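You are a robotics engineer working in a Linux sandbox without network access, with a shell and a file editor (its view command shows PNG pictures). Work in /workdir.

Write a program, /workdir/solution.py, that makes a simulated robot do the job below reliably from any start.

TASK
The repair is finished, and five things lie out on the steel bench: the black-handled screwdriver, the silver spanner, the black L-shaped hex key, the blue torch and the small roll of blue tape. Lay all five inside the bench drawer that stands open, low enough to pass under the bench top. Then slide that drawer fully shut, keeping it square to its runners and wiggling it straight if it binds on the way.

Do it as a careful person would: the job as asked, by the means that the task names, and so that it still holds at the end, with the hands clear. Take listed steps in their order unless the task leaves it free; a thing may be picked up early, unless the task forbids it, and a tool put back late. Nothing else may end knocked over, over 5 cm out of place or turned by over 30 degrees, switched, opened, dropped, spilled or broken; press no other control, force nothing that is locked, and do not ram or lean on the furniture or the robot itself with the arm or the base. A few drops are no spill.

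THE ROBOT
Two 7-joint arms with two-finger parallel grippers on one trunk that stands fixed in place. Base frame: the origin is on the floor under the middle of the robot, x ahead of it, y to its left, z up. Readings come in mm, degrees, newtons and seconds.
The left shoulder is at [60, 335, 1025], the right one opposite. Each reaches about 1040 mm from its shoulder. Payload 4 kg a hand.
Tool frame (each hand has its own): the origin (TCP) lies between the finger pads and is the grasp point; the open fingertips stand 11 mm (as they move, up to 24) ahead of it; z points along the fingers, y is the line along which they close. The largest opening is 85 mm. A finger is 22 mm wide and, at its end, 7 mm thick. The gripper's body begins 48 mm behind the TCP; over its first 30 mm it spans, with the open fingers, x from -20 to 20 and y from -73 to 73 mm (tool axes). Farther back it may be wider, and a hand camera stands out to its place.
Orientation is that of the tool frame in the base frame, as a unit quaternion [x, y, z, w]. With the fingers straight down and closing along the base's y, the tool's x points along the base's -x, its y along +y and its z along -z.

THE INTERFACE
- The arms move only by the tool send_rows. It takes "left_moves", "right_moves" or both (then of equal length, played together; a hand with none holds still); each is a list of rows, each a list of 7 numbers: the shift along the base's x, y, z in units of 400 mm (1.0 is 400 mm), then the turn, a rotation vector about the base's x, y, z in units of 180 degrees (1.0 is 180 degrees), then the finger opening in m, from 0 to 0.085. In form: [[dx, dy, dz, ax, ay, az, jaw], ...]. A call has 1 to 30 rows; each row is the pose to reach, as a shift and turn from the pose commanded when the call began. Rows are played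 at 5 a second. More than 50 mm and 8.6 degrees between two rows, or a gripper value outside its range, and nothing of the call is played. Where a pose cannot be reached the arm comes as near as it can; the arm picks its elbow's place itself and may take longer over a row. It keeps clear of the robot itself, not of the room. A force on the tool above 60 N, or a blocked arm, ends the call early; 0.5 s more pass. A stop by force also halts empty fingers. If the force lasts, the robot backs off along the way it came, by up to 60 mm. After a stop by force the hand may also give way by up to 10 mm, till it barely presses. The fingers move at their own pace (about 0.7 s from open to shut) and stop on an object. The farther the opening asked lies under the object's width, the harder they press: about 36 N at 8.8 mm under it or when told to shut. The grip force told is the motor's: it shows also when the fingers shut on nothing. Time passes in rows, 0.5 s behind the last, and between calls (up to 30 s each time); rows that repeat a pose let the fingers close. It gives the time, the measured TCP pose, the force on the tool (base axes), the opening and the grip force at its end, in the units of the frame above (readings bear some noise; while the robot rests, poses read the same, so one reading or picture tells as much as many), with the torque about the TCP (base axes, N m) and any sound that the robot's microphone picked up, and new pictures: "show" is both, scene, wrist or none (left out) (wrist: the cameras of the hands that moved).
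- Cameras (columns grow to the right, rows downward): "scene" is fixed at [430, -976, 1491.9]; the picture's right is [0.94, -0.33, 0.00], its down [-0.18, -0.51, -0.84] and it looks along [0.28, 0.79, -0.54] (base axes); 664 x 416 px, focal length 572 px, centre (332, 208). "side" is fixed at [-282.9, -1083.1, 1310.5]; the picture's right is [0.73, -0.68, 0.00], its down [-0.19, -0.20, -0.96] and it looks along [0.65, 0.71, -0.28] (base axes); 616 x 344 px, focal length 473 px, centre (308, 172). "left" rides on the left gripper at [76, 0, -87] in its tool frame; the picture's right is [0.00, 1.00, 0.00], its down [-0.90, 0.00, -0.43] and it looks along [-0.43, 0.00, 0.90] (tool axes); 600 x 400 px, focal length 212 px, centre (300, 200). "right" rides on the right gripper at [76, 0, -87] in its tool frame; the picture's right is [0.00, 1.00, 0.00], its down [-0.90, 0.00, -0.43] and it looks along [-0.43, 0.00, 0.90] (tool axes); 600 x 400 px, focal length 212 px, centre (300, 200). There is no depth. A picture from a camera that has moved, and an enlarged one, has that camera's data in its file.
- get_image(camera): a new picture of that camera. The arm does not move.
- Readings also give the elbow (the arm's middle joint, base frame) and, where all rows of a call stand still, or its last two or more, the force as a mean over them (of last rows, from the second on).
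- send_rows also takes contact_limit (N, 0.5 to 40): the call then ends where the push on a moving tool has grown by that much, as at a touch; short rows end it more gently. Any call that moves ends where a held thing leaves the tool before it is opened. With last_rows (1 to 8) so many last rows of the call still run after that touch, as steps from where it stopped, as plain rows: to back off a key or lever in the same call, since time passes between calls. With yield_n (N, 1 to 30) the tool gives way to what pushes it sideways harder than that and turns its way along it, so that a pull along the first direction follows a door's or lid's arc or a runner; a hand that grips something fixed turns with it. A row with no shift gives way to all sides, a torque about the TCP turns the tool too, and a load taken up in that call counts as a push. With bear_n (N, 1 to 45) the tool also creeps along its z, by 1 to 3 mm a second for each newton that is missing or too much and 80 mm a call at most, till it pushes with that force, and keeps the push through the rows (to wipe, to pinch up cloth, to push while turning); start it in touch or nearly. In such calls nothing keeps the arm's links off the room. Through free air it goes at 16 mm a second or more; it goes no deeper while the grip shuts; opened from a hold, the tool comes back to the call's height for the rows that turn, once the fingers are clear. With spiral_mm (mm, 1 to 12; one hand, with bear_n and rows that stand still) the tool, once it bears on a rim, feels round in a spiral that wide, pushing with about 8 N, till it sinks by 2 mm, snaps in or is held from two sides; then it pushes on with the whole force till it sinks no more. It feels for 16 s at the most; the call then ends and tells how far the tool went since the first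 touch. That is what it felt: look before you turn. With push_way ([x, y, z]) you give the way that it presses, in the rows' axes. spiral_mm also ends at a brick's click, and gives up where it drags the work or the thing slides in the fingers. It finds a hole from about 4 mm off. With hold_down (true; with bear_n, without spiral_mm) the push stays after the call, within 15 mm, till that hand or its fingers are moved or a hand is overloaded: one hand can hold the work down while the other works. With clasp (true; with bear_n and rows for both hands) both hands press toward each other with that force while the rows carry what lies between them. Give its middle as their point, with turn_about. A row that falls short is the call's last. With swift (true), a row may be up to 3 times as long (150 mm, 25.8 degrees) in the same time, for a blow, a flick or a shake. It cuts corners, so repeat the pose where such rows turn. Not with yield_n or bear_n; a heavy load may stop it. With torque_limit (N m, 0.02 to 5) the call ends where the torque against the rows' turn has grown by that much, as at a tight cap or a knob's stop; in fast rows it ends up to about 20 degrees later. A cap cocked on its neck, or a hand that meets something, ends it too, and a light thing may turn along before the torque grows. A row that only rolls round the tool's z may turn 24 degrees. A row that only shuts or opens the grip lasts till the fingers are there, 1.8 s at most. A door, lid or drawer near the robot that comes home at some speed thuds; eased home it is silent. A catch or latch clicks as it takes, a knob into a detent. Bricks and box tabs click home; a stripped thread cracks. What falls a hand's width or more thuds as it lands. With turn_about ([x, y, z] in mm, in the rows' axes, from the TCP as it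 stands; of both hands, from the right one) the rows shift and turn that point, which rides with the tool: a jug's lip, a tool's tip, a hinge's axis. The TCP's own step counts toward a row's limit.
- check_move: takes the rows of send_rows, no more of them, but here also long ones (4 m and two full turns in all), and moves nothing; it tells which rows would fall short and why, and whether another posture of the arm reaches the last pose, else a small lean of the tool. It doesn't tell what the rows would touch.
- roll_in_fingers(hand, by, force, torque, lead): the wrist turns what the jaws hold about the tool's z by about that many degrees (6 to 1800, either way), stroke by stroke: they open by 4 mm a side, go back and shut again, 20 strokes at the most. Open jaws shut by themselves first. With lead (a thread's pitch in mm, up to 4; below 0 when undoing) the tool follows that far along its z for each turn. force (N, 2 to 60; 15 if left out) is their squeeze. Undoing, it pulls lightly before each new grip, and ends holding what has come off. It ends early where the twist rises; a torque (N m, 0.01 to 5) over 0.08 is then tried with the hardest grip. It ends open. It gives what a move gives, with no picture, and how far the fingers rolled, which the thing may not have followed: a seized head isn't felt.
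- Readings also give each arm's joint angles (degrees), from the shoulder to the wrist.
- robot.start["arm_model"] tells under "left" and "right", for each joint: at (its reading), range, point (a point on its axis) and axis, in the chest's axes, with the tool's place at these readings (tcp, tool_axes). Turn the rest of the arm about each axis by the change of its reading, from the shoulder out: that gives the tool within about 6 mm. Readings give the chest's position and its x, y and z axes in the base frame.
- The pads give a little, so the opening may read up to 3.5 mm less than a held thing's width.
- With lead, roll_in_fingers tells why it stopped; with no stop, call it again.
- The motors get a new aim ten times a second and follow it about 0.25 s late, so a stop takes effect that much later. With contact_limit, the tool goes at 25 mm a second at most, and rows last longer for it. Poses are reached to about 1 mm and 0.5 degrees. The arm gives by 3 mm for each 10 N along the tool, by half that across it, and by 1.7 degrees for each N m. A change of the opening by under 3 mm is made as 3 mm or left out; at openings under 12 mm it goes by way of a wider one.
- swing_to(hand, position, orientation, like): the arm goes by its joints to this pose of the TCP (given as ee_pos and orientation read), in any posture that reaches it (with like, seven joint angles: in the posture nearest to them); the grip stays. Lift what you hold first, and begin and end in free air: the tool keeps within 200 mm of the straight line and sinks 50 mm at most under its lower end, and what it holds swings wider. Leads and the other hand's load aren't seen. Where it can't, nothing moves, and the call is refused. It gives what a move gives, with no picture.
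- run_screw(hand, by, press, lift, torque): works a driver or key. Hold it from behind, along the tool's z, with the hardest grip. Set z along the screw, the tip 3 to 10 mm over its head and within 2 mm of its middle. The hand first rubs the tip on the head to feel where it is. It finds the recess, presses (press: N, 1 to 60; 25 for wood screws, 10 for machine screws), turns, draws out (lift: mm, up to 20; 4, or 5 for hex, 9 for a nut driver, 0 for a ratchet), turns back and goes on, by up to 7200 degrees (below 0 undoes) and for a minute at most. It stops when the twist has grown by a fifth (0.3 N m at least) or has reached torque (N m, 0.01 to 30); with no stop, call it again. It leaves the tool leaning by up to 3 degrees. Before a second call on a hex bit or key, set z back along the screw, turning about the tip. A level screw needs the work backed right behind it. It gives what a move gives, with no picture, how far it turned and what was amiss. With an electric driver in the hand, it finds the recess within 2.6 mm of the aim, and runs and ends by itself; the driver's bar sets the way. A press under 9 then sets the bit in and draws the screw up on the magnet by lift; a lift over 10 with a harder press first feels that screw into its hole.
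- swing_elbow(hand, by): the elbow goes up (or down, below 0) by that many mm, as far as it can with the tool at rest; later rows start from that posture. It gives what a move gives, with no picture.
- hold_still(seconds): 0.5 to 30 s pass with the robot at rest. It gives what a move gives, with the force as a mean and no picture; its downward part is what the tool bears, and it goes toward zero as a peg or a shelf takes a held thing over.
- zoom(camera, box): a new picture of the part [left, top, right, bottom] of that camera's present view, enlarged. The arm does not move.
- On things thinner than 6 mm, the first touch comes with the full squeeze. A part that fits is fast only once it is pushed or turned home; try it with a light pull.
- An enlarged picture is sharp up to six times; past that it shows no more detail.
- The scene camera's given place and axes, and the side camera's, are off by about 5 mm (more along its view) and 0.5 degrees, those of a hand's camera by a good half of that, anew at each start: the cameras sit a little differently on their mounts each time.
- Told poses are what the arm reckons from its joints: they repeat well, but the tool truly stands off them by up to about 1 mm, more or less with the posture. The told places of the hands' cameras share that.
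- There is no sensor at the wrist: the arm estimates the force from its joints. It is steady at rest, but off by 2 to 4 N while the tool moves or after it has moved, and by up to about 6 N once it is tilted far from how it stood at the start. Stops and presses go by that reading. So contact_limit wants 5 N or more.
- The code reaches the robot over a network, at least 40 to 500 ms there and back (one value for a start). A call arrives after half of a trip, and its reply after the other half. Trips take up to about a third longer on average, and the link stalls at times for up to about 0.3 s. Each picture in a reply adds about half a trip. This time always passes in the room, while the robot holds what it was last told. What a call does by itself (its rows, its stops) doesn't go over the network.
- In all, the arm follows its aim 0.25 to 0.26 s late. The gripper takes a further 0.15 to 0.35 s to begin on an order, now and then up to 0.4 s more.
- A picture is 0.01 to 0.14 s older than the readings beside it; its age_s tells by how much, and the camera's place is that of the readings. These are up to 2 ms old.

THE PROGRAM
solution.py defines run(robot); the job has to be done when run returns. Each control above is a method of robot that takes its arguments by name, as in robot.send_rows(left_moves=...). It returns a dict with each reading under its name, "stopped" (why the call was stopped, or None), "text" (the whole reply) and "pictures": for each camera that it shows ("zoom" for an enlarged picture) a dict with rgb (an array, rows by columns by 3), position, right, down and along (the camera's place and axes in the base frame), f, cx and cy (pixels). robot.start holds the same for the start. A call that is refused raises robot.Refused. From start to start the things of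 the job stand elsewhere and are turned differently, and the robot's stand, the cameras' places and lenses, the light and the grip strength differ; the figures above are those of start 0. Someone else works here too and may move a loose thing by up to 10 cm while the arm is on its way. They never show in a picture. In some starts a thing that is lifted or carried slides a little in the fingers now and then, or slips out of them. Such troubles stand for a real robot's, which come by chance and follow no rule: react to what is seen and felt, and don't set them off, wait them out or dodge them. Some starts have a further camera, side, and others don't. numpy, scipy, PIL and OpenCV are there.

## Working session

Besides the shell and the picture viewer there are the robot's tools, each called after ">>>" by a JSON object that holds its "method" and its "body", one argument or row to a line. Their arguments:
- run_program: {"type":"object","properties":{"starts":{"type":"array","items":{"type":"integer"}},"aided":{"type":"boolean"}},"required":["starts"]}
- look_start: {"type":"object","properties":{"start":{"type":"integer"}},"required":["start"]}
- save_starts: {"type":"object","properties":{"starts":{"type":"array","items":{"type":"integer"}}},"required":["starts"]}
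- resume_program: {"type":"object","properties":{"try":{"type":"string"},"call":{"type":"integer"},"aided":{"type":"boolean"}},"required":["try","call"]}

Start 0 reads:
time_s: 0.0
left_ee_pos: [414.8, 198.9, 1091.4]
left_orientation: [0.0, 1.0, -0.001, 0.001]
left_ft_force: [0.0, 0.0, 0.0]
left_torque: [0.0, 0.0, 0.0]
left_width: 85.1
left_grip_force: 0.0
left_joint angles: [1.5, 10.3, -22.5, 87.6, 3.9, 82.7, 155.7]
left_elbow: [133.2, 333.9, 1438.9]
right_ee_pos: [302.6, -578.6, 1097.6]
right_orientation: [0.0, 1.0, 0.001, 0.0]
right_ft_force: [0.0, 0.0, 0.0]
right_torque: [0.0, 0.0, 0.0]
right_width: 85.1
right_grip_force: 0.1
right_joint angles: [-47.4, 4.9, -1.6, 91.9, 0.1, 83.3, -134.3]
right_elbow: [80.0, -359.9, 1444.0]
chest position: [0.0, -0.1, 1024.6]
chest axes: [[1.0, -0.0002, 0.0], [0.0002, 1.0, 0.0], [0.0, 0.0, 1.0]]
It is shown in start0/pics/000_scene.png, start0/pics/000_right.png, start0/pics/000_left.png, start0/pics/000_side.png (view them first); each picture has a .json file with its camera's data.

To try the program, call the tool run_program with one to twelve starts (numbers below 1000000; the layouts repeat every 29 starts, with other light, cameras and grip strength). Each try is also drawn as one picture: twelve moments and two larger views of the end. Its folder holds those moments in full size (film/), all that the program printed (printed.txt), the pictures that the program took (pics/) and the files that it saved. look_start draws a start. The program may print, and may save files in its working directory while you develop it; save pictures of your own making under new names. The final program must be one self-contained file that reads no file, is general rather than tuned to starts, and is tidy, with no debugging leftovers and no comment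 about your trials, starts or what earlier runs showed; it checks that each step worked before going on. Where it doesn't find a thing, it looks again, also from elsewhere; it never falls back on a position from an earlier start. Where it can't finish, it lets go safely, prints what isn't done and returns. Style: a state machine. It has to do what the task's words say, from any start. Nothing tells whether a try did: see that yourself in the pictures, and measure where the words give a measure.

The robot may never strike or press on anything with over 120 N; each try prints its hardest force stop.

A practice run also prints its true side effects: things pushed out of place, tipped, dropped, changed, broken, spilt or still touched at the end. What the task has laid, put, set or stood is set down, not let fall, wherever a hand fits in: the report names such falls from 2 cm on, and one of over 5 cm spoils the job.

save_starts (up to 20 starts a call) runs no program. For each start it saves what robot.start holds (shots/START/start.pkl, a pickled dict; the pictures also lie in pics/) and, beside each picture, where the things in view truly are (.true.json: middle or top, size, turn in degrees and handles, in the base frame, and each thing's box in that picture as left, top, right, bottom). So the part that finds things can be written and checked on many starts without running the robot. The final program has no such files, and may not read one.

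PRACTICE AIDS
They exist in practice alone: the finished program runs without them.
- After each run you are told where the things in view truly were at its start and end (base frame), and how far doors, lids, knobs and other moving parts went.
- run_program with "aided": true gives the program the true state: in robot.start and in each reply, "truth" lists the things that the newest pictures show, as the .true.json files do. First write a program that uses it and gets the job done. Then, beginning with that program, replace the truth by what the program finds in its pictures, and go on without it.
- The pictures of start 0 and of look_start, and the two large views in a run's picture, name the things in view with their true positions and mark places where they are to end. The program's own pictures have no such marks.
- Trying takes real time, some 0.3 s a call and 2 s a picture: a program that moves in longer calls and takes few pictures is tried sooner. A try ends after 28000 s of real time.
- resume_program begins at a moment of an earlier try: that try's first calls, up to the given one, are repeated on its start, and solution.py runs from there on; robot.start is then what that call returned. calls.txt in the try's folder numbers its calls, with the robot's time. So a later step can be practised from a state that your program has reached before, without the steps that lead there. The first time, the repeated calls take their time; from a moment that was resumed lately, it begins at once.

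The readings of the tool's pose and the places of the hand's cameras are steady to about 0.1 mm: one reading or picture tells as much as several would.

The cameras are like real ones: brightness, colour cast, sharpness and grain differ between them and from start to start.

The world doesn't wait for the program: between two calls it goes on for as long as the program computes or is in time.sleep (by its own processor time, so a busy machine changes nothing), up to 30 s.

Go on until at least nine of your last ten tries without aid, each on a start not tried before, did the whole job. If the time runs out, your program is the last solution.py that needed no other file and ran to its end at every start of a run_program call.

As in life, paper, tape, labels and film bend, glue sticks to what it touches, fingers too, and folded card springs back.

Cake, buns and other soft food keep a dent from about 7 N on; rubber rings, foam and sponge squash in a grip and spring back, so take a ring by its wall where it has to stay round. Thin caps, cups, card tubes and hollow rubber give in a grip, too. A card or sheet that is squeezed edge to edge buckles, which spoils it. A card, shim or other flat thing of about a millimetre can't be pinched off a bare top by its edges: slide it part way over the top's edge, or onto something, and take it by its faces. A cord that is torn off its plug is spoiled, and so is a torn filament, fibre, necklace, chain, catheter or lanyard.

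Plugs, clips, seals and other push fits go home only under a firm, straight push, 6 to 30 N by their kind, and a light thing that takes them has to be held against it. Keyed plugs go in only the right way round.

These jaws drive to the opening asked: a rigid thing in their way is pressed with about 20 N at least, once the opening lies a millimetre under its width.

```bash
cd /workdir; ls -laR . | head -60; cat start0/pics/*.json; nproc; free -g; python3 -c "import cv2, numpy, scipy; print(cv2.__version__, numpy.__version__, scipy.__version__)"; pip list 2>/dev/null
```

```text
.:
total 16
drwxr-xr-x  4 agent agent 4096 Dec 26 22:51 .
drwxr-xr-x 22 root  root  4096 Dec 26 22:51 ..
drwxr-xr-x  2 agent agent 4096 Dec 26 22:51 pics
drwxr-xr-x  3 agent agent 4096 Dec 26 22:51 start0

./pics:
total 8
drwxr-xr-x 2 agent agent 4096 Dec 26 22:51 .
drwxr-xr-x 4 agent agent 4096 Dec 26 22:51 ..

./start0:
total 12
drwxr-xr-x 3 agent agent 4096 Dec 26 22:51 .
drwxr-xr-x 4 agent agent 4096 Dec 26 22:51 ..
drwxr-xr-x 2 agent agent 4096 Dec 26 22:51 pics

./start0/pics:
total 1304
drwxr-xr-x 2 agent agent   4096 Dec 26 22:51 .
drwxr-xr-x 3 agent agent   4096 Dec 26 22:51 ..
-rw-r--r-- 1 agent agent    189 Jan  1  1970 000_left.json
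-rw-r--r-- 1 agent agent 303246 Jan  1  1970 000_left.png
-rw-r--r-- 1 agent agent    194 Jan  1  1970 000_right.json
-rw-r--r-- 1 agent agent 328195 Jan  1  1970 000_right.png
-rw-r--r-- 1 agent agent    197 Jan  1  1970 000_scene.json
-rw-r--r-- 1 agent agent 356291 Jan  1  1970 000_scene.png
-rw-r--r-- 1 agent agent    198 Jan  1  1970 000_side.json
-rw-r--r-- 1 agent agent 313644 Jan  1  1970 000_side.png
{"position": [336.9, 199.5, 1177.5], "right": [0.0, 1.0, -0.0016], "down": [0.9014, 0.0007, 0.433], "along": [0.433, -0.0015, -0.9014], "f": 211.9, "cx": 300.0, "cy": 200.0, "age_s": 0.035}{"position": [226.1, -578.5, 1185.2], "right": [0.0011, 1.0, 0.0012], "down": [0.9022, -0.0015, 0.4313], "along": [0.4313, 0.0005, -0.9022], "f": 211.9, "cx": 300.0, "cy": 200.0, "age_s": 0.031}{"position": [430.0, -976.0, 1491.9], "right": [0.9441, -0.3296, 0.0], "down": [-0.1788, -0.5121, -0.8401], "along": [0.2769, 0.7932, -0.5424], "f": 571.5, "cx": 332.0, "cy": 208.0, "age_s": 0.077}{"position": [-282.9, -1083.1, 1310.5], "right": [0.7341, -0.679, 0.0], "down": [-0.1872, -0.2024, -0.9612], "along": [0.6527, 0.7057, -0.2757], "f": 472.6, "cx": 308.0, "cy": 172.0, "age_s": 0.106}2
               total        used        free      shared  buff/cache   available
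Mem:               3           0           3           0           0           3
Swap:              0           0           0
4.12.0 2.3.5 1.16.1
```

View /workdir/start0/pics/000_scene.png

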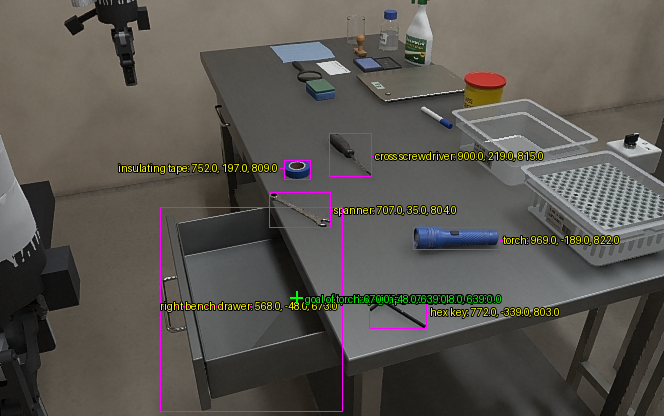

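View /workdir/start0/pics/000_right.png

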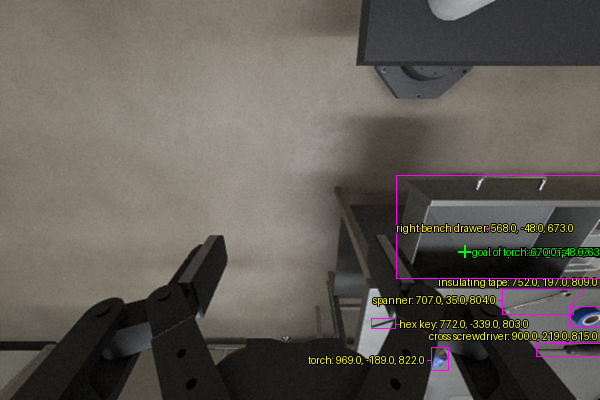

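View /workdir/start0/pics/000_left.png

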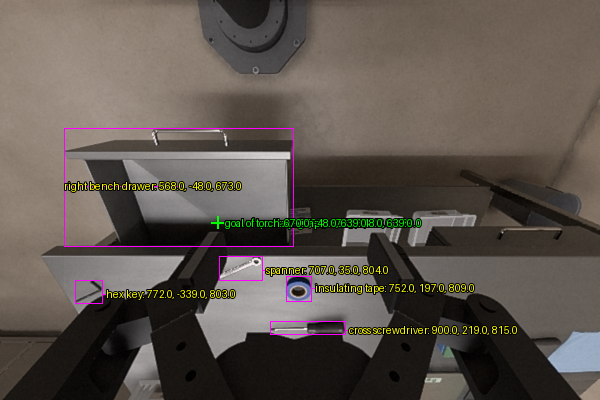

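View /workdir/start0/pics/000_side.png

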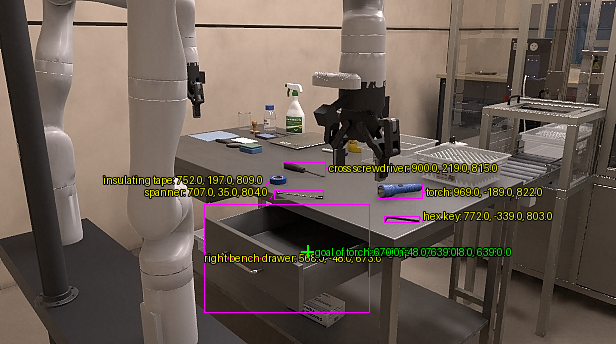

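>>> {"method": "save_starts", "body": {
  "starts": [0,1,2,3,4,5,6,7,8,9,10,11,12,13,14,15,16,17,18,19]
}}

```text
shots/0: start.pkl, pics/000_scene.true.json, pics/000_right.true.json, pics/000_left.true.json, pics/000_side.true.json
shots/1: start.pkl, pics/000_scene.true.json, pics/000_right.true.json, pics/000_left.true.json, pics/000_side.true.json
shots/2: start.pkl, pics/000_scene.true.json, pics/000_right.true.json, pics/000_left.true.json, pics/000_side.true.json
shots/3: start.pkl, pics/000_scene.true.json, pics/000_right.true.json, pics/000_left.true.json, pics/000_side.true.json
shots/4: start.pkl, pics/000_scene.true.json, pics/000_right.true.json, pics/000_left.true.json, pics/000_side.true.json
shots/5: start.pkl, pics/000_scene.true.json, pics/000_right.true.json, pics/000_left.true.json, pics/000_side.true.json
shots/6: start.pkl, pics/000_scene.true.json, pics/000_right.true.json, pics/000_left.true.json, pics/000_side.true.json
shots/7: start.pkl, pics/000_scene.true.json, pics/000_right.true.json, pics/000_left.true.json, pics/000_side.true.json
shots/8: start.pkl, pics/000_scene.true.json, pics/000_right.true.json, pics/000_left.true.json, pics/000_side.true.json
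shots/9: start.pkl, pics/000_scene.true.json, pics/000_right.true.json, pics/000_left.true.json, pics/000_side.true.json
shots/10: start.pkl, pics/000_scene.true.json, pics/000_right.true.json, pics/000_left.true.json, pics/000_side.true.json
shots/11: start.pkl, pics/000_scene.true.json, pics/000_right.true.json, pics/000_left.true.json, pics/000_side.true.json
shots/12: start.pkl, pics/000_scene.true.json, pics/000_right.true.json, pics/000_left.true.json, pics/000_side.true.json
shots/13: start.pkl, pics/000_scene.true.json, pics/000_right.true.json, pics/000_left.true.json, pics/000_side.true.json
shots/14: start.pkl, pics/000_scene.true.json, pics/000_right.true.json, pics/000_left.true.json, pics/000_side.true.json
shots/15: start.pkl, pics/000_scene.true.json, pics/000_right.true.json, pics/000_left.true.json, pics/000_side.true.json
shots/16: start.pkl, pics/000_scene.true.json, pics/000_right.true.json, pics/000_left.true.json, pics/000_side.true.json
shots/17: start.pkl, pics/000_scene.true.json, pics/000_right.true.json, pics/000_left.true.json, pics/000_side.true.json
shots/18: start.pkl, pics/000_scene.true.json, pics/000_right.true.json, pics/000_left.true.json, pics/000_side.true.json
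shots/19: start.pkl, pics/000_scene.true.json, pics/000_right.true.json, pics/000_left.true.json, pics/000_side.true.json
```

>>> {"method": "save_starts", "body": {
  "starts": [20,21,22,23,24,25,26,27,28,29,30,31,32,33,34,35,36,37,38,39]
}}

```text
shots/20: start.pkl, pics/000_scene.true.json, pics/000_right.true.json, pics/000_left.true.json, pics/000_side.true.json
shots/21: start.pkl, pics/000_scene.true.json, pics/000_right.true.json, pics/000_left.true.json, pics/000_side.true.json
shots/22: start.pkl, pics/000_scene.true.json, pics/000_right.true.json, pics/000_left.true.json, pics/000_side.true.json
shots/23: start.pkl, pics/000_scene.true.json, pics/000_right.true.json, pics/000_left.true.json, pics/000_side.true.json
shots/24: start.pkl, pics/000_scene.true.json, pics/000_right.true.json, pics/000_left.true.json, pics/000_side.true.json
shots/25: start.pkl, pics/000_scene.true.json, pics/000_right.true.json, pics/000_left.true.json, pics/000_side.true.json
shots/26: start.pkl, pics/000_scene.true.json, pics/000_right.true.json, pics/000_left.true.json, pics/000_side.true.json
shots/27: start.pkl, pics/000_scene.true.json, pics/000_right.true.json, pics/000_left.true.json, pics/000_side.true.json
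shots/28: start.pkl, pics/000_scene.true.json, pics/000_right.true.json, pics/000_left.true.json, pics/000_side.true.json
shots/29: start.pkl, pics/000_scene.true.json, pics/000_right.true.json, pics/000_left.true.json, pics/000_side.true.json
shots/30: start.pkl, pics/000_scene.true.json, pics/000_right.true.json, pics/000_left.true.json, pics/000_side.true.json
shots/31: start.pkl, pics/000_scene.true.json, pics/000_right.true.json, pics/000_left.true.json, pics/000_side.true.json
shots/32: start.pkl, pics/000_scene.true.json, pics/000_right.true.json, pics/000_left.true.json, pics/000_side.true.json
shots/33: start.pkl, pics/000_scene.true.json, pics/000_right.true.json, pics/000_left.true.json, pics/000_side.true.json
shots/34: start.pkl, pics/000_scene.true.json, pics/000_right.true.json, pics/000_left.true.json, pics/000_side.true.json
shots/35: start.pkl, pics/000_scene.true.json, pics/000_right.true.json, pics/000_left.true.json, pics/000_side.true.json
shots/36: start.pkl, pics/000_scene.true.json, pics/000_right.true.json, pics/000_left.true.json, pics/000_side.true.json
shots/37: start.pkl, pics/000_scene.true.json, pics/000_right.true.json, pics/000_left.true.json, pics/000_side.true.json
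shots/38: start.pkl, pics/000_scene.true.json, pics/000_right.true.json, pics/000_left.true.json, pics/000_side.true.json
shots/39: start.pkl, pics/000_scene.true.json, pics/000_right.true.json, pics/000_left.true.json, pics/000_side.true.json
```

```bash
cd /workdir; ls -la shots/0 shots/0/pics; cat shots/0/pics/000_scene.true.json; echo; python3 -c "
import pickle
s=pickle.load(open('shots/0/start.pkl','rb'))
for k,v in s.items():
    if k=='pictures':
        for c,p in v.items(): print(c,{a:(b if a!='rgb' else b.shape) for a,b in p.items()})
    else: print(k,repr(v))
"
```

```text
shots/0:
total 2856
drwxr-xr-x  3 agent agent    4096 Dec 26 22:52 .
drwxr-xr-x 42 agent agent    4096 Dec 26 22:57 ..
drwxr-xr-x  2 agent agent    4096 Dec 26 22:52 pics
-rw-r--r--  1 agent agent 2909377 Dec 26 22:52 start.pkl

shots/0/pics:
total 1332
drwxr-xr-x 2 agent agent   4096 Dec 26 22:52 .
drwxr-xr-x 3 agent agent   4096 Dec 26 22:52 ..
-rw-r--r-- 1 agent agent    189 Jan  1  1970 000_left.json
-rw-r--r-- 1 agent agent 309304 Jan  1  1970 000_left.png
-rw-r--r-- 1 agent agent   1318 Jan  1  1970 000_left.true.json
-rw-r--r-- 1 agent agent    194 Jan  1  1970 000_right.json
-rw-r--r-- 1 agent agent 341172 Jan  1  1970 000_right.png
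-rw-r--r-- 1 agent agent   1349 Jan  1  1970 000_right.true.json
-rw-r--r-- 1 agent agent    197 Jan  1  1970 000_scene.json
-rw-r--r-- 1 agent agent 355180 Jan  1  1970 000_scene.png
-rw-r--r-- 1 agent agent   1349 Jan  1  1970 000_scene.true.json
-rw-r--r-- 1 agent agent    198 Jan  1  1970 000_side.json
-rw-r--r-- 1 agent agent 309675 Jan  1  1970 000_side.png
-rw-r--r-- 1 agent agent   1349 Jan  1  1970 000_side.true.json
{"time_s": 0.0, "things": [{"name": "hex key", "centre": [772.0, -339.0, 803.0], "size": [95.0, 36.0, 6.0], "yaw": 117.0, "tilt": 0, "foot_top_z": [800.0, 806.0], "handles": [[789.0, -341.0, 803.0]], "box": [369, 300, 426, 328]}, {"name": "inside of the right bench drawer", "top": [670.0, -48.0, 639.0], "size": [420.0, 420.0], "yaw": -90.0}, {"name": "cross screwdriver", "centre": [900.0, 219.0, 815.0], "size": [204.0, 34.0, 31.0], "yaw": -82.0, "tilt": 0, "foot_top_z": [800.0, 831.0], "handles": [[892.0, 275.0, 815.0]], "box": [329, 133, 371, 176]}, {"name": "spanner", "centre": [707.0, 35.0, 804.0], "size": [174.0, 30.0, 9.0], "yaw": -60.0, "tilt": 1, "foot_top_z": [798.0, 809.0], "handles": [[707.0, 34.0, 804.0]], "box": [269, 192, 330, 227]}, {"name": "insulating tape", "centre": [752.0, 197.0, 809.0], "size": [62.0, 62.0, 19.0], "yaw": 30.0, "tilt": 0, "foot_top_z": [800.0, 819.0], "box": [284, 160, 310, 179]}, {"name": "torch", "centre": [969.0, -189.0, 822.0], "size": [167.0, 44.0, 44.0], "yaw": 165.0, "tilt": 0, "foot_top_z": [800.0, 844.0], "handles": [[992.0, -194.0, 818.0]], "box": [413, 227, 499, 249]}, {"name": "right bench drawer", "centre": [568.0, -48.0, 673.0], "handles": [[398.0, -48.0, 690.0]], "moves": "slides", "axis": [-1.0, 0.0, 0.0], "now": 260.0, "shut_open": [0.0, 340.0], "box": [160, 207, 342, 411]}]}
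stopped None
text 'time_s: 0.0\nleft_ee_pos: [414.8, 198.9, 1091.4]\nleft_orientation: [0.0, 1.0, -0.001, 0.001]\nleft_ft_force: [0.0, 0.0, 0.0]\nleft_torque: [0.0, 0.0, 0.0]\nleft_width: 85.1\nleft_grip_force: 0.0\nleft_joint angles: [1.5, 10.3, -22.5, 87.6, 3.9, 82.7, 155.7]\nleft_elbow: [133.2, 333.9, 1438.9]\nright_ee_pos: [302.6, -578.6, 1097.6]\nright_orientation: [0.0, 1.0, 0.001, 0.0]\nright_ft_force: [0.0, 0.0, 0.0]\nright_torque: [0.0, 0.0, 0.0]\nright_width: 85.1\nright_grip_force: 0.1\nright_joint angles: [-47.4, 4.9, -1.6, 91.9, 0.1, 83.3, -134.3]\nright_elbow: [80.0, -359.9, 1444.0]\nchest position: [0.0, -0.1, 1024.6]\nchest axes: [[1.0, -0.0002, 0.0], [0.0002, 1.0, 0.0], [0.0, 0.0, 1.0]]'
time_s 0.0
left_ee_pos [414.8, 198.9, 1091.4]
left_orientation [0.0, 1.0, -0.001, 0.001]
left_ft_force [0.0, 0.0, 0.0]
left_torque [0.0, 0.0, 0.0]
left_width 85.1
left_grip_force 0.0
left_joint angles [1.5, 10.3, -22.5, 87.6, 3.9, 82.7, 155.7]
left_elbow [133.2, 333.9, 1438.9]
right_ee_pos [302.6, -578.6, 1097.6]
right_orientation [0.0, 1.0, 0.001, 0.0]
right_ft_force [0.0, 0.0, 0.0]
right_torque [0.0, 0.0, 0.0]
right_width 85.1
right_grip_force 0.1
right_joint angles [-47.4, 4.9, -1.6, 91.9, 0.1, 83.3, -134.3]
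right_elbow [80.0, -359.9, 1444.0]
chest position [0.0, -0.1, 1024.6]
chest axes [[1.0, -0.0002, 0.0], [0.0002, 1.0, 0.0], [0.0, 0.0, 1.0]]
scene {'position': array([ 430. , -976. , 1491.9]), 'right': array([ 0.9441, -0.3296,  0.    ]), 'down': array([-0.1788, -0.5121, -0.8401]), 'along': array([ 0.2769,  0.7932, -0.5424]), 'f': 571.5, 'cx': 332.0, 'cy': 208.0, 'age_s': 0.077, 'rgb': (416, 664, 3)}
right {'position': array([ 226.1, -578.5, 1185.2]), 'right': array([0.0011, 1.    , 0.0012]), 'down': array([ 0.9022, -0.0015,  0.4313]), 'along': array([ 4.313e-01,  5.000e-04, -9.022e-01]), 'f': 211.9, 'cx': 300.0, 'cy': 200.0, 'age_s': 0.031, 'rgb': (400, 600, 3)}
left {'position': array([ 336.9,  199.5, 1177.5]), 'right': array([ 0.    ,  1.    , -0.0016]), 'down': array([9.014e-01, 7.000e-04, 4.330e-01]), 'along': array([ 0.433 , -0.0015, -0.9014]), 'f': 211.9, 'cx': 300.0, 'cy': 200.0, 'age_s': 0.035, 'rgb': (400, 600, 3)}
side {'position': array([ -282.9, -1083.1,  1310.5]), 'right': array([ 0.7341, -0.679 ,  0.    ]), 'down': array([-0.1872, -0.2024, -0.9612]), 'along': array([ 0.6527,  0.7057, -0.2757]), 'f': 472.6, 'cx': 308.0, 'cy': 172.0, 'age_s': 0.106, 'rgb': (344, 616, 3)}
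arm_model {'left': {'at': [1.54, 10.26, -22.55, 87.63, 3.89, 82.74, 155.73], 'range': [[-175.0, 175.0], [-126.0, 126.0], [-175.0, 175.0], [2.0, 145.0], [-175.0, 175.0], [-117.0, 117.0], [-175.0, 175.0]], 'point': [[60.0, 330.0, -128.4], [60.1, 335.4, 0.0], [97.8, 340.7, 207.0], [132.7, 333.9, 414.5], [318.7, 243.1, 389.1], [414.5, 199.8, 376.0], [414.7, 199.3, 208.5]], 'axis': [[0.0, 0.0, -1.0], [0.027, 0.9996, 0.0], [0.1781, -0.0048, 0.984], [0.402, 0.9131, -0.0683], [0.9047, -0.4076, -0.1238], [0.4107, 0.9118, -0.0011], [0.0019, -0.002, -1.0]], 'slides': [False, False, False, False, False, False, False], 'tcp': [415.0, 199.0, 66.5], 'tool_axes': [[-1.0, -0.0004, -0.0019], [-0.0004, 1.0, -0.002], [0.0019, -0.002, -1.0]]}, 'right': {'at': [-47.37, 4.88, -1.6, 91.88, 0.1, 83.28, -134.26], 'range': [[-175.0, 175.0], [-126.0, 126.0], [-175.0, 175.0], [2.0, 145.0], [-175.0, 175.0], [-117.0, 117.0], [-175.0, 175.0]], 'point': [[60.0, -330.0, -128.4], [56.0, -333.6, 0.0], [63.5, -351.1, 209.6], [80.2, -359.9, 419.2], [229.1, -503.7, 394.7], [302.7, -579.0, 382.3], [302.8, -578.7, 214.8]], 'axis': [[0.0, 0.0, 1.0], [0.7358, 0.6772, 0.0], [-0.0576, 0.0626, -0.9964], [0.7166, 0.6974, 0.0024], [-0.6928, 0.7115, 0.1176], [0.7165, 0.6976, 0.0006], [0.0, -0.0009, 1.0]], 'slides': [False, False, False, False, False, False, False], 'tcp': [302.8, -578.6, 72.8], 'tool_axes': [[-1.0, 0.0004, 0.0], [0.0004, 1.0, 0.0009], [0.0, 0.0009, -1.0]]}}
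```

```bash
cd /workdir; cat > summ.py <<'E'
import pickle,json,glob,sys
for i in range(40):
    s=pickle.load(open(f'shots/{i}/start.pkl','rb'))
    T={}
    for f in glob.glob(f'shots/{i}/pics/*.true.json'):
        for t in json.load(open(f))['things']: T[t['name']]=t
    print(i,'L',s['left_ee_pos'],'R',s['right_ee_pos'],'ch',s['chest position'],'cam',s['scene']['position'],s['scene']['f'],s['scene']['rgb'].shape[:2],'side' in s, s['left']['f'],s['left']['rgb'].shape[:2])
    out=[]
    for n,t in sorted(T.items()):
        if 'inside' in n: out.append(f"IN {t['top']} {t['size']} {t['yaw']}")
        elif 'drawer' in n: out.append(f"{n[:5]} h{t['handles']} ax{t['axis']} {t['now']}")
        else: out.append(f"{n[:5]} {[int(x) for x in t['centre']]} {[int(x) for x in t['size']]} {t['yaw']:.0f}")
    print('    ',' | '.join(out).replace('.0',''))
E
python3 summ.py
```

```text
Traceback (most recent call last):
  File "/workdir/summ.py", line 7, in <module>
    print(i,'L',s['left_ee_pos'],'R',s['right_ee_pos'],'ch',s['chest position'],'cam',s['scene']['position'],s['scene']['f'],s['scene']['rgb'].shape[:2],'side' in s, s['left']['f'],s['left']['rgb'].shape[:2])
                                                                                      ~^^^^^^^^^
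KeyError: 'scene'
```

```bash
cd /workdir; for i in $(seq 0 39); do echo $i $(ls shots/$i/pics | grep png); done; python3 -c "
import pickle
s=pickle.load(open('shots/0/start.pkl','rb'))
print(s.keys()); print(s['pictures'].keys())"; sed -i "s/s\['scene'\]/s['pictures']['scene']/g; s/'side' in s/'side' in s['pictures']/; s/s\['left'\]/s['pictures']['left']/g" summ.py; python3 summ.py
```

```text
0 000_left.png 000_right.png 000_scene.png 000_side.png
1 000_left.png 000_right.png 000_scene.png 000_side.png
2 000_left.png 000_right.png 000_scene.png 000_side.png
3 000_left.png 000_right.png 000_scene.png 000_side.png
4 000_left.png 000_right.png 000_scene.png 000_side.png
5 000_left.png 000_right.png 000_scene.png 000_side.png
6 000_left.png 000_right.png 000_scene.png 000_side.png
7 000_left.png 000_right.png 000_scene.png 000_side.png
8 000_left.png 000_right.png 000_scene.png 000_side.png
9 000_left.png 000_right.png 000_scene.png 000_side.png
10 000_left.png 000_right.png 000_scene.png 000_side.png
11 000_left.png 000_right.png 000_scene.png 000_side.png
12 000_left.png 000_right.png 000_scene.png 000_side.png
13 000_left.png 000_right.png 000_scene.png 000_side.png
14 000_left.png 000_right.png 000_scene.png 000_side.png
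15 000_left.png 000_right.png 000_scene.png 000_side.png
16 000_left.png 000_right.png 000_scene.png 000_side.png
17 000_left.png 000_right.png 000_scene.png 000_side.png
18 000_left.png 000_right.png 000_scene.png 000_side.png
19 000_left.png 000_right.png 000_scene.png 000_side.png
20 000_left.png 000_right.png 000_scene.png 000_side.png
21 000_left.png 000_right.png 000_scene.png 000_side.png
22 000_left.png 000_right.png 000_scene.png 000_side.png
23 000_left.png 000_right.png 000_scene.png 000_side.png
24 000_left.png 000_right.png 000_scene.png 000_side.png
25 000_left.png 000_right.png 000_scene.png 000_side.png
26 000_left.png 000_right.png 000_scene.png 000_side.png
27 000_left.png 000_right.png 000_scene.png 000_side.png
28 000_left.png 000_right.png 000_scene.png 000_side.png
29 000_left.png 000_right.png 000_scene.png 000_side.png
30 000_left.png 000_right.png 000_scene.png 000_side.png
31 000_left.png 000_right.png 000_scene.png 000_side.png
32 000_left.png 000_right.png 000_scene.png 000_side.png
33 000_left.png 000_right.png 000_scene.png 000_side.png
34 000_left.png 000_right.png 000_scene.png 000_side.png
35 000_left.png 000_right.png 000_scene.png 000_side.png
36 000_left.png 000_right.png 000_scene.png 000_side.png
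37 000_left.png 000_right.png 000_scene.png 000_side.png
38 000_left.png 000_right.png 000_scene.png 000_side.png
39 000_left.png 000_right.png 000_scene.png 000_side.png
dict_keys(['stopped', 'text', 'time_s', 'left_ee_pos', 'left_orientation', 'left_ft_force', 'left_torque', 'left_width', 'left_grip_force', 'left_joint angles', 'left_elbow', 'right_ee_pos', 'right_orientation', 'right_ft_force', 'right_torque', 'right_width', 'right_grip_force', 'right_joint angles', 'right_elbow', 'chest position', 'chest axes', 'pictures', 'arm_model'])
dict_keys(['scene', 'right', 'left', 'side'])
0 L [414.8, 198.9, 1091.4] R [302.6, -578.6, 1097.6] ch [0.0, -0.1, 1024.6] cam [ 430.  -976.  1491.9] 571.5 (416, 664) True 211.9 (400, 600)
     cross [900, 219, 815] [204, 34, 31] -82 | hex k [772, -339, 803] [95, 36, 6] 117 | IN [670, -48, 639] [420, 420] -90 | insul [752, 197, 809] [62, 62, 19] 30 | right h[[398, -48, 690]] ax[-1, 0, 0] 260 | spann [707, 35, 804] [174, 30, 9] -60 | torch [969, -189, 822] [167, 44, 44] 165
1 L [433.3, 153.8, 1122.7] R [409.1, -648.2, 1025.8] ch [0.1, 0.1, 1024.8] cam [ 416.  1023.6 1547.4] 571.5 (416, 664) True 211.9 (400, 600)
     cross [587, 334, 815] [204, 34, 31] -3 | hex k [784, -236, 803] [95, 36, 6] -94 | IN [520, 2, 639] [420, 420] -90 | insul [761, 239, 809] [62, 62, 19] -5 | right h[[248, 2, 690]] ax[-1, 0, 0] 260 | spann [614, -141, 804] [174, 30, 9] 100 | torch [894, -96, 822] [167, 44, 44] 15
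2 L [523.1, 147.6, 1030.3] R [508.6, -366.4, 1032.2] ch [-0.2, -0.0, 1024.8] cam [  454.1 -1073.4  2161.8] 571.5 (416, 664) True 211.9 (400, 600)
     cross [803, 145, 815] [204, 34, 31] 97 | hex k [669, -418, 803] [95, 36, 6] -42 | IN [570, -148, 639] [420, 420] -90 | insul [812, -47, 809] [62, 62, 19] -38 | right h[[298, -148, 690]] ax[-1, 0, 0] 260 | spann [661, -183, 804] [174, 30, 9] -87 | torch [930, -138, 822] [167, 44, 44] 69
3 L [518.0, 165.4, 1020.7] R [482.0, -251.2, 1028.0] ch [-0.1, 0.0, 1024.8] cam [ 170.8 -672.  1305.7] 537.2 (416, 664) True 211.9 (400, 600)
     cross [655, -14, 815] [204, 34, 31] 11 | hex k [734, -258, 803] [95, 36, 6] -117 | IN [470, -48, 639] [420, 420] -90 | insul [627, 233, 809] [62, 62, 19] -41 | right h[[198, -48, 690]] ax[-1, 0, 0] 260 | spann [502, -82, 804] [174, 30, 9] 77 | torch [836, -13, 822] [167, 44, 44] -95
4 L [420.5, 186.0, 1088.8] R [430.1, -163.7, 1074.7] ch [0.1, -0.1, 1024.7] cam [ 127.6 -584.7 1358. ] 559.4 (416, 664) True 211.9 (400, 600)
     cross [610, 353, 815] [204, 34, 31] 124 | hex k [589, -316, 803] [95, 36, 6] 6 | IN [520, 2, 639] [420, 420] -90 | insul [765, 22, 809] [62, 62, 19] 127 | right h[[248, 2, 690]] ax[-1, 0, 0] 260 | spann [620, -17, 804] [174, 30, 9] -150 | torch [809, -194, 822] [167, 44, 44] 172
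5 L [413.4, 201.7, 1079.7] R [410.0, -208.8, 1098.3] ch [-0.1, -0.0, 1024.9] cam [ 359.6 -659.1 1337.3] 522.3 (416, 664) True 211.9 (400, 600)
     cross [746, 340, 815] [204, 34, 31] -8 | hex k [656, -265, 803] [95, 36, 6] -92 | IN [620, 2, 639] [420, 420] -90 | insul [834, 115, 809] [62, 62, 19] 63 | right h[[348, 2, 690]] ax[-1, 0, 0] 260 | spann [853, -190, 804] [174, 30, 9] 35 | torch [845, -23, 822] [167, 44, 44] -177
6 L [444.5, 116.5, 1047.6] R [469.2, -275.0, 1090.9] ch [-0.1, -0.1, 1024.7] cam [ 433.1 -748.9 1428. ] 503.4 (416, 664) True 211.9 (400, 600)
     cross [733, 141, 815] [204, 34, 31] 98 | hex k [607, -364, 803] [95, 36, 6] 150 | IN [470, -48, 639] [420, 420] -90 | insul [629, 225, 809] [62, 62, 19] -47 | right h[[198, -48, 690]] ax[-1, 0, 0] 260 | spann [521, -138, 804] [174, 30, 9] 87 | torch [798, -104, 822] [167, 44, 44] 102
7 L [457.9, 292.7, 1089.5] R [451.4, -86.0, 1056.4] ch [0.1, -0.1, 1025.0] cam [ 333.4 -566.4 1468.3] 546.6 (416, 664) True 211.9 (400, 600)
     cross [690, 353, 815] [204, 34, 31] 58 | hex k [597, -238, 803] [95, 36, 6] 9 | IN [570, 52, 639] [420, 420] -90 | insul [876, 263, 809] [62, 62, 19] -18 | right h[[298, 52, 690]] ax[-1, 0, 0] 260 | spann [623, 101, 804] [174, 30, 9] -166 | torch [784, -37, 822] [167, 44, 44] 177
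8 L [440.4, 131.9, 1124.9] R [432.0, -157.5, 1108.1] ch [0.1, 0.1, 1024.8] cam [ 363.3 -690.2 1424.4] 571.5 (416, 664) True 211.9 (400, 600)
     cross [699, 89, 815] [204, 34, 31] -7 | hex k [723, -301, 803] [95, 36, 6] 3 | IN [520, 2, 639] [420, 420] -90 | insul [667, 206, 809] [62, 62, 19] 33 | right h[[248, 2, 690]] ax[-1, 0, 0] 260 | spann [595, -74, 804] [174, 30, 9] 104 | torch [740, -62, 822] [167, 44, 44] -112
9 L [353.3, 506.9, 1114.2] R [369.3, 72.1, 1046.0] ch [-0.0, 0.2, 1024.8] cam [ 594.5 -381.2 1330.9] 540.0 (416, 664) True 211.9 (400, 600)
     cross [391, 747, 815] [204, 34, 31] 116 | hex k [683, 349, 803] [95, 36, 6] -10 | IN [543, 404, 639] [420, 420] -45 | insul [776, 611, 809] [62, 62, 19] -31 | right h[[351, 212, 690]] ax[-0.71, -0.71, 0] 260 | spann [617, 588, 804] [174, 30, 9] 24 | torch [887, 388, 822] [167, 44, 44] 115
10 L [477.1, 260.2, 1085.3] R [323.3, -558.1, 1050.3] ch [-0.0, -0.2, 1024.8] cam [ 497.6  800.6 1383.2] 441.2 (416, 664) True 211.9 (400, 600)
     cross [785, 334, 815] [204, 34, 31] -25 | hex k [737, -129, 803] [95, 36, 6] 93 | IN [520, 52, 639] [420, 420] -90 | insul [764, 16, 809] [62, 62, 19] 110 | right h[[248, 52, 690]] ax[-1, 0, 0] 260 | spann [560, -44, 804] [174, 30, 9] 119 | torch [858, -111, 822] [167, 44, 44] -3
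11 L [530.6, 320.5, 1023.7] R [428.1, -168.1, 1111.8] ch [0.1, -0.1, 1024.8] cam [ 351.  -542.4 1402.4] 571.5 (416, 664) True 211.9 (400, 600)
     cross [822, 402, 815] [204, 34, 31] 117 | hex k [672, -205, 803] [95, 36, 6] -37 | IN [570, 52, 639] [420, 420] -90 | insul [769, 38, 809] [62, 62, 19] 4 | right h[[298, 52, 690]] ax[-1, 0, 0] 260 | spann [614, 22, 804] [174, 30, 9] 82 | torch [743, -66, 822] [167, 44, 44] -171
12 L [371.9, -56.0, 1130.2] R [433.4, -452.5, 1055.6] ch [0.2, -0.2, 1024.7] cam [ 527.8  280.3 1494.3] 504.1 (416, 664) True 211.9 (400, 600)
     cross [865, -342, 815] [204, 34, 31] 30 | hex k [515, -881, 803] [95, 36, 6] -173 | IN [546, -472, 639] [420, 420] -135 | insul [844, -518, 809] [62, 62, 19] 171 | right h[[354, -280, 690]] ax[-0.71, 0.71, 0] 260 | spann [663, -428, 804] [174, 30, 9] 4 | torch [829, -670, 822] [167, 44, 44] 144
13 L [434.7, 149.6, 1049.1] R [394.0, -235.9, 1101.3] ch [0.0, 0.0, 1024.8] cam [ 399.8 -985.5 2162.9] 571.5 (416, 664) True 211.9 (400, 600)
     cross [703, 255, 815] [204, 34, 31] 34 | hex k [570, -299, 803] [95, 36, 6] -62 | IN [470, -48, 639] [420, 420] -90 | insul [515, 208, 809] [62, 62, 19] -180 | right h[[198, -48, 690]] ax[-1, 0, 0] 260 | spann [624, 18, 804] [174, 30, 9] 136 | torch [748, -236, 822] [167, 44, 44] 173
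14 L [425.9, 172.8, 1075.9] R [305.2, -574.0, 1101.5] ch [-0.1, 0.1, 1024.7] cam [ 256.9  826.6 1446.3] 526.0 (416, 664) True 211.9 (400, 600)
     cross [761, 366, 815] [204, 34, 31] -91 | hex k [733, -324, 803] [95, 36, 6] -126 | IN [670, -48, 639] [420, 420] -90 | insul [755, 214, 809] [62, 62, 19] -99 | right h[[398, -48, 690]] ax[-1, 0, 0] 260 | spann [752, -124, 804] [174, 30, 9] 94 | torch [985, -101, 822] [167, 44, 44] 178
15 L [428.6, 166.9, 1107.4] R [293.0, -588.7, 1084.8] ch [0.1, -0.2, 1024.9] cam [ 311.2 -707.5 1695.3] 571.5 (416, 664) True 211.9 (400, 600)
     cross [835, 92, 815] [204, 34, 31] 98 | hex k [765, -266, 803] [95, 36, 6] -127 | IN [570, -48, 639] [420, 420] -90 | insul [946, 146, 809] [62, 62, 19] 173 | right h[[298, -48, 690]] ax[-1, 0, 0] 260 | spann [662, -68, 804] [174, 30, 9] -85 | torch [940, -169, 822] [167, 44, 44] 47
16 L [415.0, 197.6, 1103.2] R [448.7, -102.3, 1060.8] ch [-0.0, 0.1, 1024.7] cam [ 264.1  738.1 1377.5] 435.8 (416, 664) True 211.9 (400, 600)
     cross [609, 335, 815] [204, 34, 31] -34 | hex k [577, -227, 803] [95, 36, 6] 20 | IN [520, 52, 639] [420, 420] -90 | insul [878, 135, 809] [62, 62, 19] -98 | right h[[248, 52, 690]] ax[-1, 0, 0] 260 | spann [566, -89, 804] [174, 30, 9] 140 | torch [795, 101, 822] [167, 44, 44] -95
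17 L [453.2, 299.5, 1070.7] R [434.0, -620.4, 1031.9] ch [-0.0, 0.0, 1024.9] cam [ 307.8 -825.8 2027.1] 571.5 (416, 664) True 211.9 (400, 600)
     cross [885, 419, 815] [204, 34, 31] 8 | hex k [753, -133, 803] [95, 36, 6] -57 | IN [670, 52, 639] [420, 420] -90 | insul [974, 234, 809] [62, 62, 19] -139 | right h[[398, 52, 690]] ax[-1, 0, 0] 260 | spann [707, 21, 804] [174, 30, 9] 50 | torch [960, -95, 822] [167, 44, 44] 53
18 L [442.3, 125.4, 1053.7] R [409.1, -209.4, 1104.8] ch [-0.2, -0.2, 1024.8] cam [ 399.1  729.8 1389.4] 417.3 (416, 664) True 211.9 (400, 600)
     cross [677, 232, 815] [204, 34, 31] 83 | hex k [788, -210, 803] [95, 36, 6] -170 | IN [620, 2, 639] [420, 420] -90 | insul [970, 88, 809] [62, 62, 19] 162 | right h[[348, 2, 690]] ax[-1, 0, 0] 260 | spann [708, -54, 804] [174, 30, 9] 80 | torch [949, -213, 822] [167, 44, 44] 154
19 L [470.2, 420.3, 1106.2] R [372.4, -47.7, 1054.8] ch [-0.0, 0.0, 1024.8] cam [ 286.9 -378.5 1543.5] 571.5 (416, 664) True 211.9 (400, 600)
     cross [644, 521, 815] [204, 34, 31] -60 | hex k [696, -17, 803] [95, 36, 6] -94 | IN [520, 102, 639] [420, 420] -90 | insul [856, 362, 809] [62, 62, 19] 76 | right h[[248, 102, 690]] ax[-1, 0, 0] 260 | spann [595, 129, 804] [174, 30, 9] -72 | torch [721, -143, 822] [167, 44, 44] 148
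20 L [493.7, 227.1, 1031.5] R [396.5, -233.1, 1129.1] ch [-0.2, -0.1, 1024.9] cam [ 180.5 -661.5 1395.4] 571.5 (416, 664) True 211.9 (400, 600)
     cross [561, 182, 815] [204, 34, 31] -157 | hex k [562, -278, 803] [95, 36, 6] -148 | IN [470, -48, 639] [420, 420] -90 | insul [875, 114, 809] [62, 62, 19] 147 | right h[[198, -48, 690]] ax[-1, 0, 0] 260 | spann [487, -121, 804] [174, 30, 9] -74 | torch [752, -55, 822] [167, 44, 44] 167
21 L [437.9, 142.5, 1056.9] R [503.0, -206.3, 1040.8] ch [0.0, 0.1, 1025.0] cam [ 138.7  792.5 2183.6] 571.5 (416, 664) True 211.9 (400, 600)
     cross [853, 52, 815] [204, 34, 31] 118 | hex k [875, -223, 803] [95, 36, 6] -21 | IN [620, 2, 639] [420, 420] -90 | insul [864, 264, 809] [62, 62, 19] -134 | right h[[348, 2, 690]] ax[-1, 0, 0] 260 | spann [679, 68, 804] [174, 30, 9] 6 | torch [720, -280, 822] [167, 44, 44] 104
22 L [420.3, 187.4, 1099.8] R [456.4, -294.6, 1096.5] ch [0.1, -0.0, 1024.7] cam [ 320.5  530.6 1614.5] 348.7 (416, 664) True 211.9 (400, 600)
     cross [605, 389, 815] [204, 34, 31] 109 | hex k [678, -353, 803] [95, 36, 6] -21 | IN [570, -48, 639] [420, 420] -90 | insul [977, 121, 809] [62, 62, 19] 156 | right h[[298, -48, 690]] ax[-1, 0, 0] 260 | spann [624, -154, 804] [174, 30, 9] -129 | torch [797, -255, 822] [167, 44, 44] 100
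23 L [444.8, 116.8, 1111.6] R [294.9, -585.8, 1114.8] ch [0.1, 0.3, 1024.7] cam [  234.1 -1232.8  1641.3] 571.5 (416, 664) True 211.9 (400, 600)
     cross [719, 244, 815] [204, 34, 31] -32 | hex k [810, -380, 803] [95, 36, 6] 2 | IN [570, -48, 639] [420, 420] -90 | insul [655, 96, 809] [62, 62, 19] 24 | right h[[298, -48, 690]] ax[-1, 0, 0] 260 | spann [591, -73, 804] [174, 30, 9] 103 | torch [738, -68, 822] [167, 44, 44] 143
24 L [491.1, 233.1, 1033.1] R [481.4, -253.2, 1051.6] ch [0.2, 0.1, 1024.9] cam [ -53.7  830.2 2172.5] 571.5 (416, 664) True 211.9 (400, 600)
     cross [584, 286, 815] [204, 34, 31] 54 | hex k [751, -185, 803] [95, 36, 6] 172 | IN [470, -48, 639] [420, 420] -90 | insul [859, 185, 809] [62, 62, 19] 170 | right h[[198, -48, 690]] ax[-1, 0, 0] 260 | spann [507, -134, 804] [174, 30, 9] 84 | torch [843, -4, 822] [167, 44, 44] 151
25 L [434.7, 147.7, 1095.4] R [302.5, -578.7, 1072.2] ch [0.1, 0.2, 1024.8] cam [ 183.6 -573.1 1745.9] 571.5 (416, 664) True 211.9 (400, 600)
     cross [796, 348, 815] [204, 34, 31] 68 | hex k [754, -327, 803] [95, 36, 6] 75 | IN [670, -48, 639] [420, 420] -90 | insul [831, -27, 809] [62, 62, 19] -129 | right h[[398, -48, 690]] ax[-1, 0, 0] 260 | spann [745, 141, 804] [174, 30, 9] -99 | torch [1020, -180, 822] [167, 44, 44] -178
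26 L [433.6, 153.3, 1107.2] R [408.6, -211.2, 1096.1] ch [0.1, 0.1, 1024.7] cam [ 388.  -771.4 1761.6] 571.5 (416, 664) True 211.9 (400, 600)
     cross [769, 305, 815] [204, 34, 31] 128 | hex k [811, -95, 803] [95, 36, 6] 125 | IN [620, 2, 639] [420, 420] -90 | insul [866, 130, 809] [62, 62, 19] 6 | right h[[348, 2, 690]] ax[-1, 0, 0] 260 | spann [682, -257, 804] [174, 30, 9] 38 | torch [956, -168, 822] [167, 44, 44] 166
27 L [376.4, -17.8, 1051.7] R [363.8, -562.5, 1034.3] ch [0.1, 0.1, 1024.8] cam [ 876.   236.5 1912.6] 562.2 (416, 664) True 211.9 (400, 600)
     cross [848, -421, 815] [204, 34, 31] -31 | hex k [456, -672, 803] [95, 36, 6] 23 | IN [546, -472, 639] [420, 420] -135 | insul [582, -561, 809] [62, 62, 19] -165 | right h[[354, -280, 690]] ax[-0.71, 0.71, 0] 260 | spann [675, -664, 804] [174, 30, 9] 178 | torch [546, -850, 822] [167, 44, 44] -150
28 L [501.1, 210.4, 1032.3] R [484.1, -246.7, 1025.2] ch [-0.0, 0.1, 1024.9] cam [ 261.5 1396.  1866.6] 571.5 (416, 664) True 211.9 (400, 600)
     cross [518, 322, 815] [204, 34, 31] -51 | hex k [565, -255, 803] [95, 36, 6] -29 | IN [470, -48, 639] [420, 420] -90 | insul [564, 112, 809] [62, 62, 19] 165 | right h[[198, -48, 690]] ax[-1, 0, 0] 260 | spann [679, -100, 804] [174, 30, 9] 72 | torch [759, -296, 822] [167, 44, 44] -161
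29 L [430.2, 161.3, 1074.2] R [302.8, -578.8, 1087.2] ch [0.0, -0.1, 1024.8] cam [ 330.1 -686.7 1727.6] 571.5 (416, 664) True 211.9 (400, 600)
     cross [900, 219, 815] [204, 34, 31] -82 | hex k [772, -339, 803] [95, 36, 6] 117 | IN [670, -48, 639] [420, 420] -90 | insul [752, 197, 809] [62, 62, 19] 30 | right h[[398, -48, 690]] ax[-1, 0, 0] 260 | spann [707, 35, 804] [174, 30, 9] -60 | torch [969, -189, 822] [167, 44, 44] 165
30 L [483.7, 247.6, 1049.0] R [316.3, -565.1, 1058.4] ch [-0.0, 0.0, 1024.9] cam [ 616.3 -827.4 1609.3] 571.5 (416, 664) True 211.9 (400, 600)
     cross [587, 334, 815] [204, 34, 31] -3 | hex k [784, -236, 803] [95, 36, 6] -94 | IN [520, 2, 639] [420, 420] -90 | insul [761, 239, 809] [62, 62, 19] -5 | right h[[248, 2, 690]] ax[-1, 0, 0] 260 | spann [614, -141, 804] [174, 30, 9] 100 | torch [894, -96, 822] [167, 44, 44] 15
31 L [444.6, 117.9, 1116.1] R [461.8, -386.7, 1117.6] ch [0.1, -0.1, 1024.9] cam [  363.4 -1016.5  1636.1] 571.5 (416, 664) True 211.9 (400, 600)
     cross [803, 145, 815] [204, 34, 31] 97 | hex k [669, -418, 803] [95, 36, 6] -42 | IN [570, -148, 639] [420, 420] -90 | insul [812, -47, 809] [62, 62, 19] -38 | right h[[298, -148, 690]] ax[-1, 0, 0] 260 | spann [661, -183, 804] [174, 30, 9] -87 | torch [930, -138, 822] [167, 44, 44] 69
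32 L [447.2, 107.7, 1101.0] R [294.8, -586.0, 1109.1] ch [-0.0, -0.0, 1024.8] cam [  280.6 -1208.9  1669.6] 571.5 (416, 664) True 211.9 (400, 600)
     cross [655, -14, 815] [204, 34, 31] 11 | hex k [734, -258, 803] [95, 36, 6] -117 | IN [470, -48, 639] [420, 420] -90 | insul [627, 233, 809] [62, 62, 19] -41 | right h[[198, -48, 690]] ax[-1, 0, 0] 260 | spann [502, -82, 804] [174, 30, 9] 77 | torch [836, -13, 822] [167, 44, 44] -95
33 L [423.6, 179.0, 1095.0] R [431.9, -157.9, 1060.1] ch [-0.2, -0.1, 1024.7] cam [ 343.8  744.3 1433.3] 403.8 (416, 664) True 211.9 (400, 600)
     cross [610, 353, 815] [204, 34, 31] 124 | hex k [589, -316, 803] [95, 36, 6] 6 | IN [520, 2, 639] [420, 420] -90 | insul [765, 22, 809] [62, 62, 19] 127 | right h[[248, 2, 690]] ax[-1, 0, 0] 260 | spann [620, -17, 804] [174, 30, 9] -150 | torch [809, -194, 822] [167, 44, 44] 172
34 L [434.0, 152.0, 1061.3] R [421.9, -183.6, 1084.8] ch [0.0, 0.0, 1024.8] cam [ 249.7  983.5 1537.7] 571.5 (416, 664) True 211.9 (400, 600)
     cross [746, 340, 815] [204, 34, 31] -8 | hex k [656, -265, 803] [95, 36, 6] -92 | IN [620, 2, 639] [420, 420] -90 | insul [834, 115, 809] [62, 62, 19] 63 | right h[[348, 2, 690]] ax[-1, 0, 0] 260 | spann [853, -190, 804] [174, 30, 9] 35 | torch [845, -23, 822] [167, 44, 44] -177
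35 L [446.1, 111.1, 1118.6] R [386.2, -249.7, 1119.2] ch [-0.1, 0.0, 1024.7] cam [  430.9 -1007.1  1667. ] 571.5 (416, 664) True 211.9 (400, 600)
     cross [733, 141, 815] [204, 34, 31] 98 | hex k [607, -364, 803] [95, 36, 6] 150 | IN [470, -48, 639] [420, 420] -90 | insul [629, 225, 809] [62, 62, 19] -47 | right h[[198, -48, 690]] ax[-1, 0, 0] 260 | spann [521, -138, 804] [174, 30, 9] 87 | torch [798, -104, 822] [167, 44, 44] 102
36 L [392.0, 241.1, 1122.6] R [517.9, -165.0, 1035.2] ch [-0.0, -0.1, 1024.8] cam [ 254.8  767.2 1895.1] 571.5 (416, 664) True 211.9 (400, 600)
     cross [690, 353, 815] [204, 34, 31] 58 | hex k [597, -238, 803] [95, 36, 6] 9 | IN [570, 52, 639] [420, 420] -90 | insul [876, 263, 809] [62, 62, 19] -18 | right h[[298, 52, 690]] ax[-1, 0, 0] 260 | spann [623, 101, 804] [174, 30, 9] -166 | torch [784, -37, 822] [167, 44, 44] 177
37 L [498.5, 217.6, 1020.6] R [432.2, -156.9, 1129.3] ch [-0.2, 0.2, 1024.8] cam [ 364.9 -637.7 1483.2] 571.5 (416, 664) True 211.9 (400, 600)
     cross [699, 89, 815] [204, 34, 31] -7 | hex k [723, -301, 803] [95, 36, 6] 3 | IN [520, 2, 639] [420, 420] -90 | insul [667, 206, 809] [62, 62, 19] 33 | right h[[248, 2, 690]] ax[-1, 0, 0] 260 | spann [595, -74, 804] [174, 30, 9] 104 | torch [740, -62, 822] [167, 44, 44] -112
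38 L [459.2, 488.6, 1108.0] R [375.1, 33.4, 999.8] ch [-0.1, -0.1, 1024.8] cam [ 552.2 -305.1 1476.2] 533.7 (416, 664) True 211.9 (400, 600)
     cross [391, 748, 815] [204, 34, 31] 116 | hex k [683, 350, 803] [95, 36, 6] -10 | IN [543, 405, 639] [420, 420] -45 | insul [776, 611, 809] [62, 62, 19] -30 | right h[[351, 212, 690]] ax[-0.71, -0.71, 0] 260 | spann [616, 589, 804] [174, 30, 9] 25 | torch [887, 389, 822] [167, 44, 44] 115
39 L [508.3, 193.0, 1039.9] R [491.6, -232.8, 1050.0] ch [-0.1, -0.1, 1024.7] cam [ 319.   917.3 1729.1] 558.4 (416, 664) True 211.9 (400, 600)
     cross [785, 334, 815] [204, 34, 31] -25 | hex k [737, -129, 803] [95, 36, 6] 93 | IN [520, 52, 639] [420, 420] -90 | insul [764, 16, 809] [62, 62, 19] 110 | right h[[248, 52, 690]] ax[-1, 0, 0] 260 | spann [560, -44, 804] [174, 30, 9] 119 | torch [858, -111, 822] [167, 44, 44] -3
```

```bash
cd /workdir; mkdir -p v; cat > mont.py <<'E'
import sys,cv2,numpy as np
def mont(files,out,cols=3,scale=1.0,labels=None):
    ims=[cv2.imread(f) if isinstance(f,str) else f for f in files]
    ims=[cv2.resize(i,None,fx=scale,fy=scale,interpolation=cv2.INTER_AREA) if scale!=1 else i.copy() for i in ims]
    h=max(i.shape[0] for i in ims);w=max(i.shape[1] for i in ims)
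    rows=(len(ims)+cols-1)//cols
    M=np.zeros((rows*h,cols*w,3),np.uint8)
    for k,i in enumerate(ims):
        if i.ndim==2: i=cv2.cvtColor(i,cv2.COLOR_GRAY2BGR)
        if labels: cv2.putText(i,str(labels[k]),(4,16),0,0.5,(0,255,255),1)
        M[k//cols*h:k//cols*h+i.shape[0],k%cols*w:k%cols*w+i.shape[1]]=i
    cv2.imwrite(out,M)
if __name__=='__main__':
    mont(sys.argv[4:],sys.argv[1],int(sys.argv[2]),float(sys.argv[3]),[f.split('/')[-1][:-4] for f in sys.argv[4:]])
E
python3 -c "
from mont import mont
mont([f'shots/{i}/pics/000_scene.png' for i in range(1,13)],'v/a.png',3,1,list(range(1,13)))
mont([f'shots/{i}/pics/000_scene.png' for i in range(13,25)],'v/b.png',3,1,list(range(13,25)))
"
```

```text
(no output)
```

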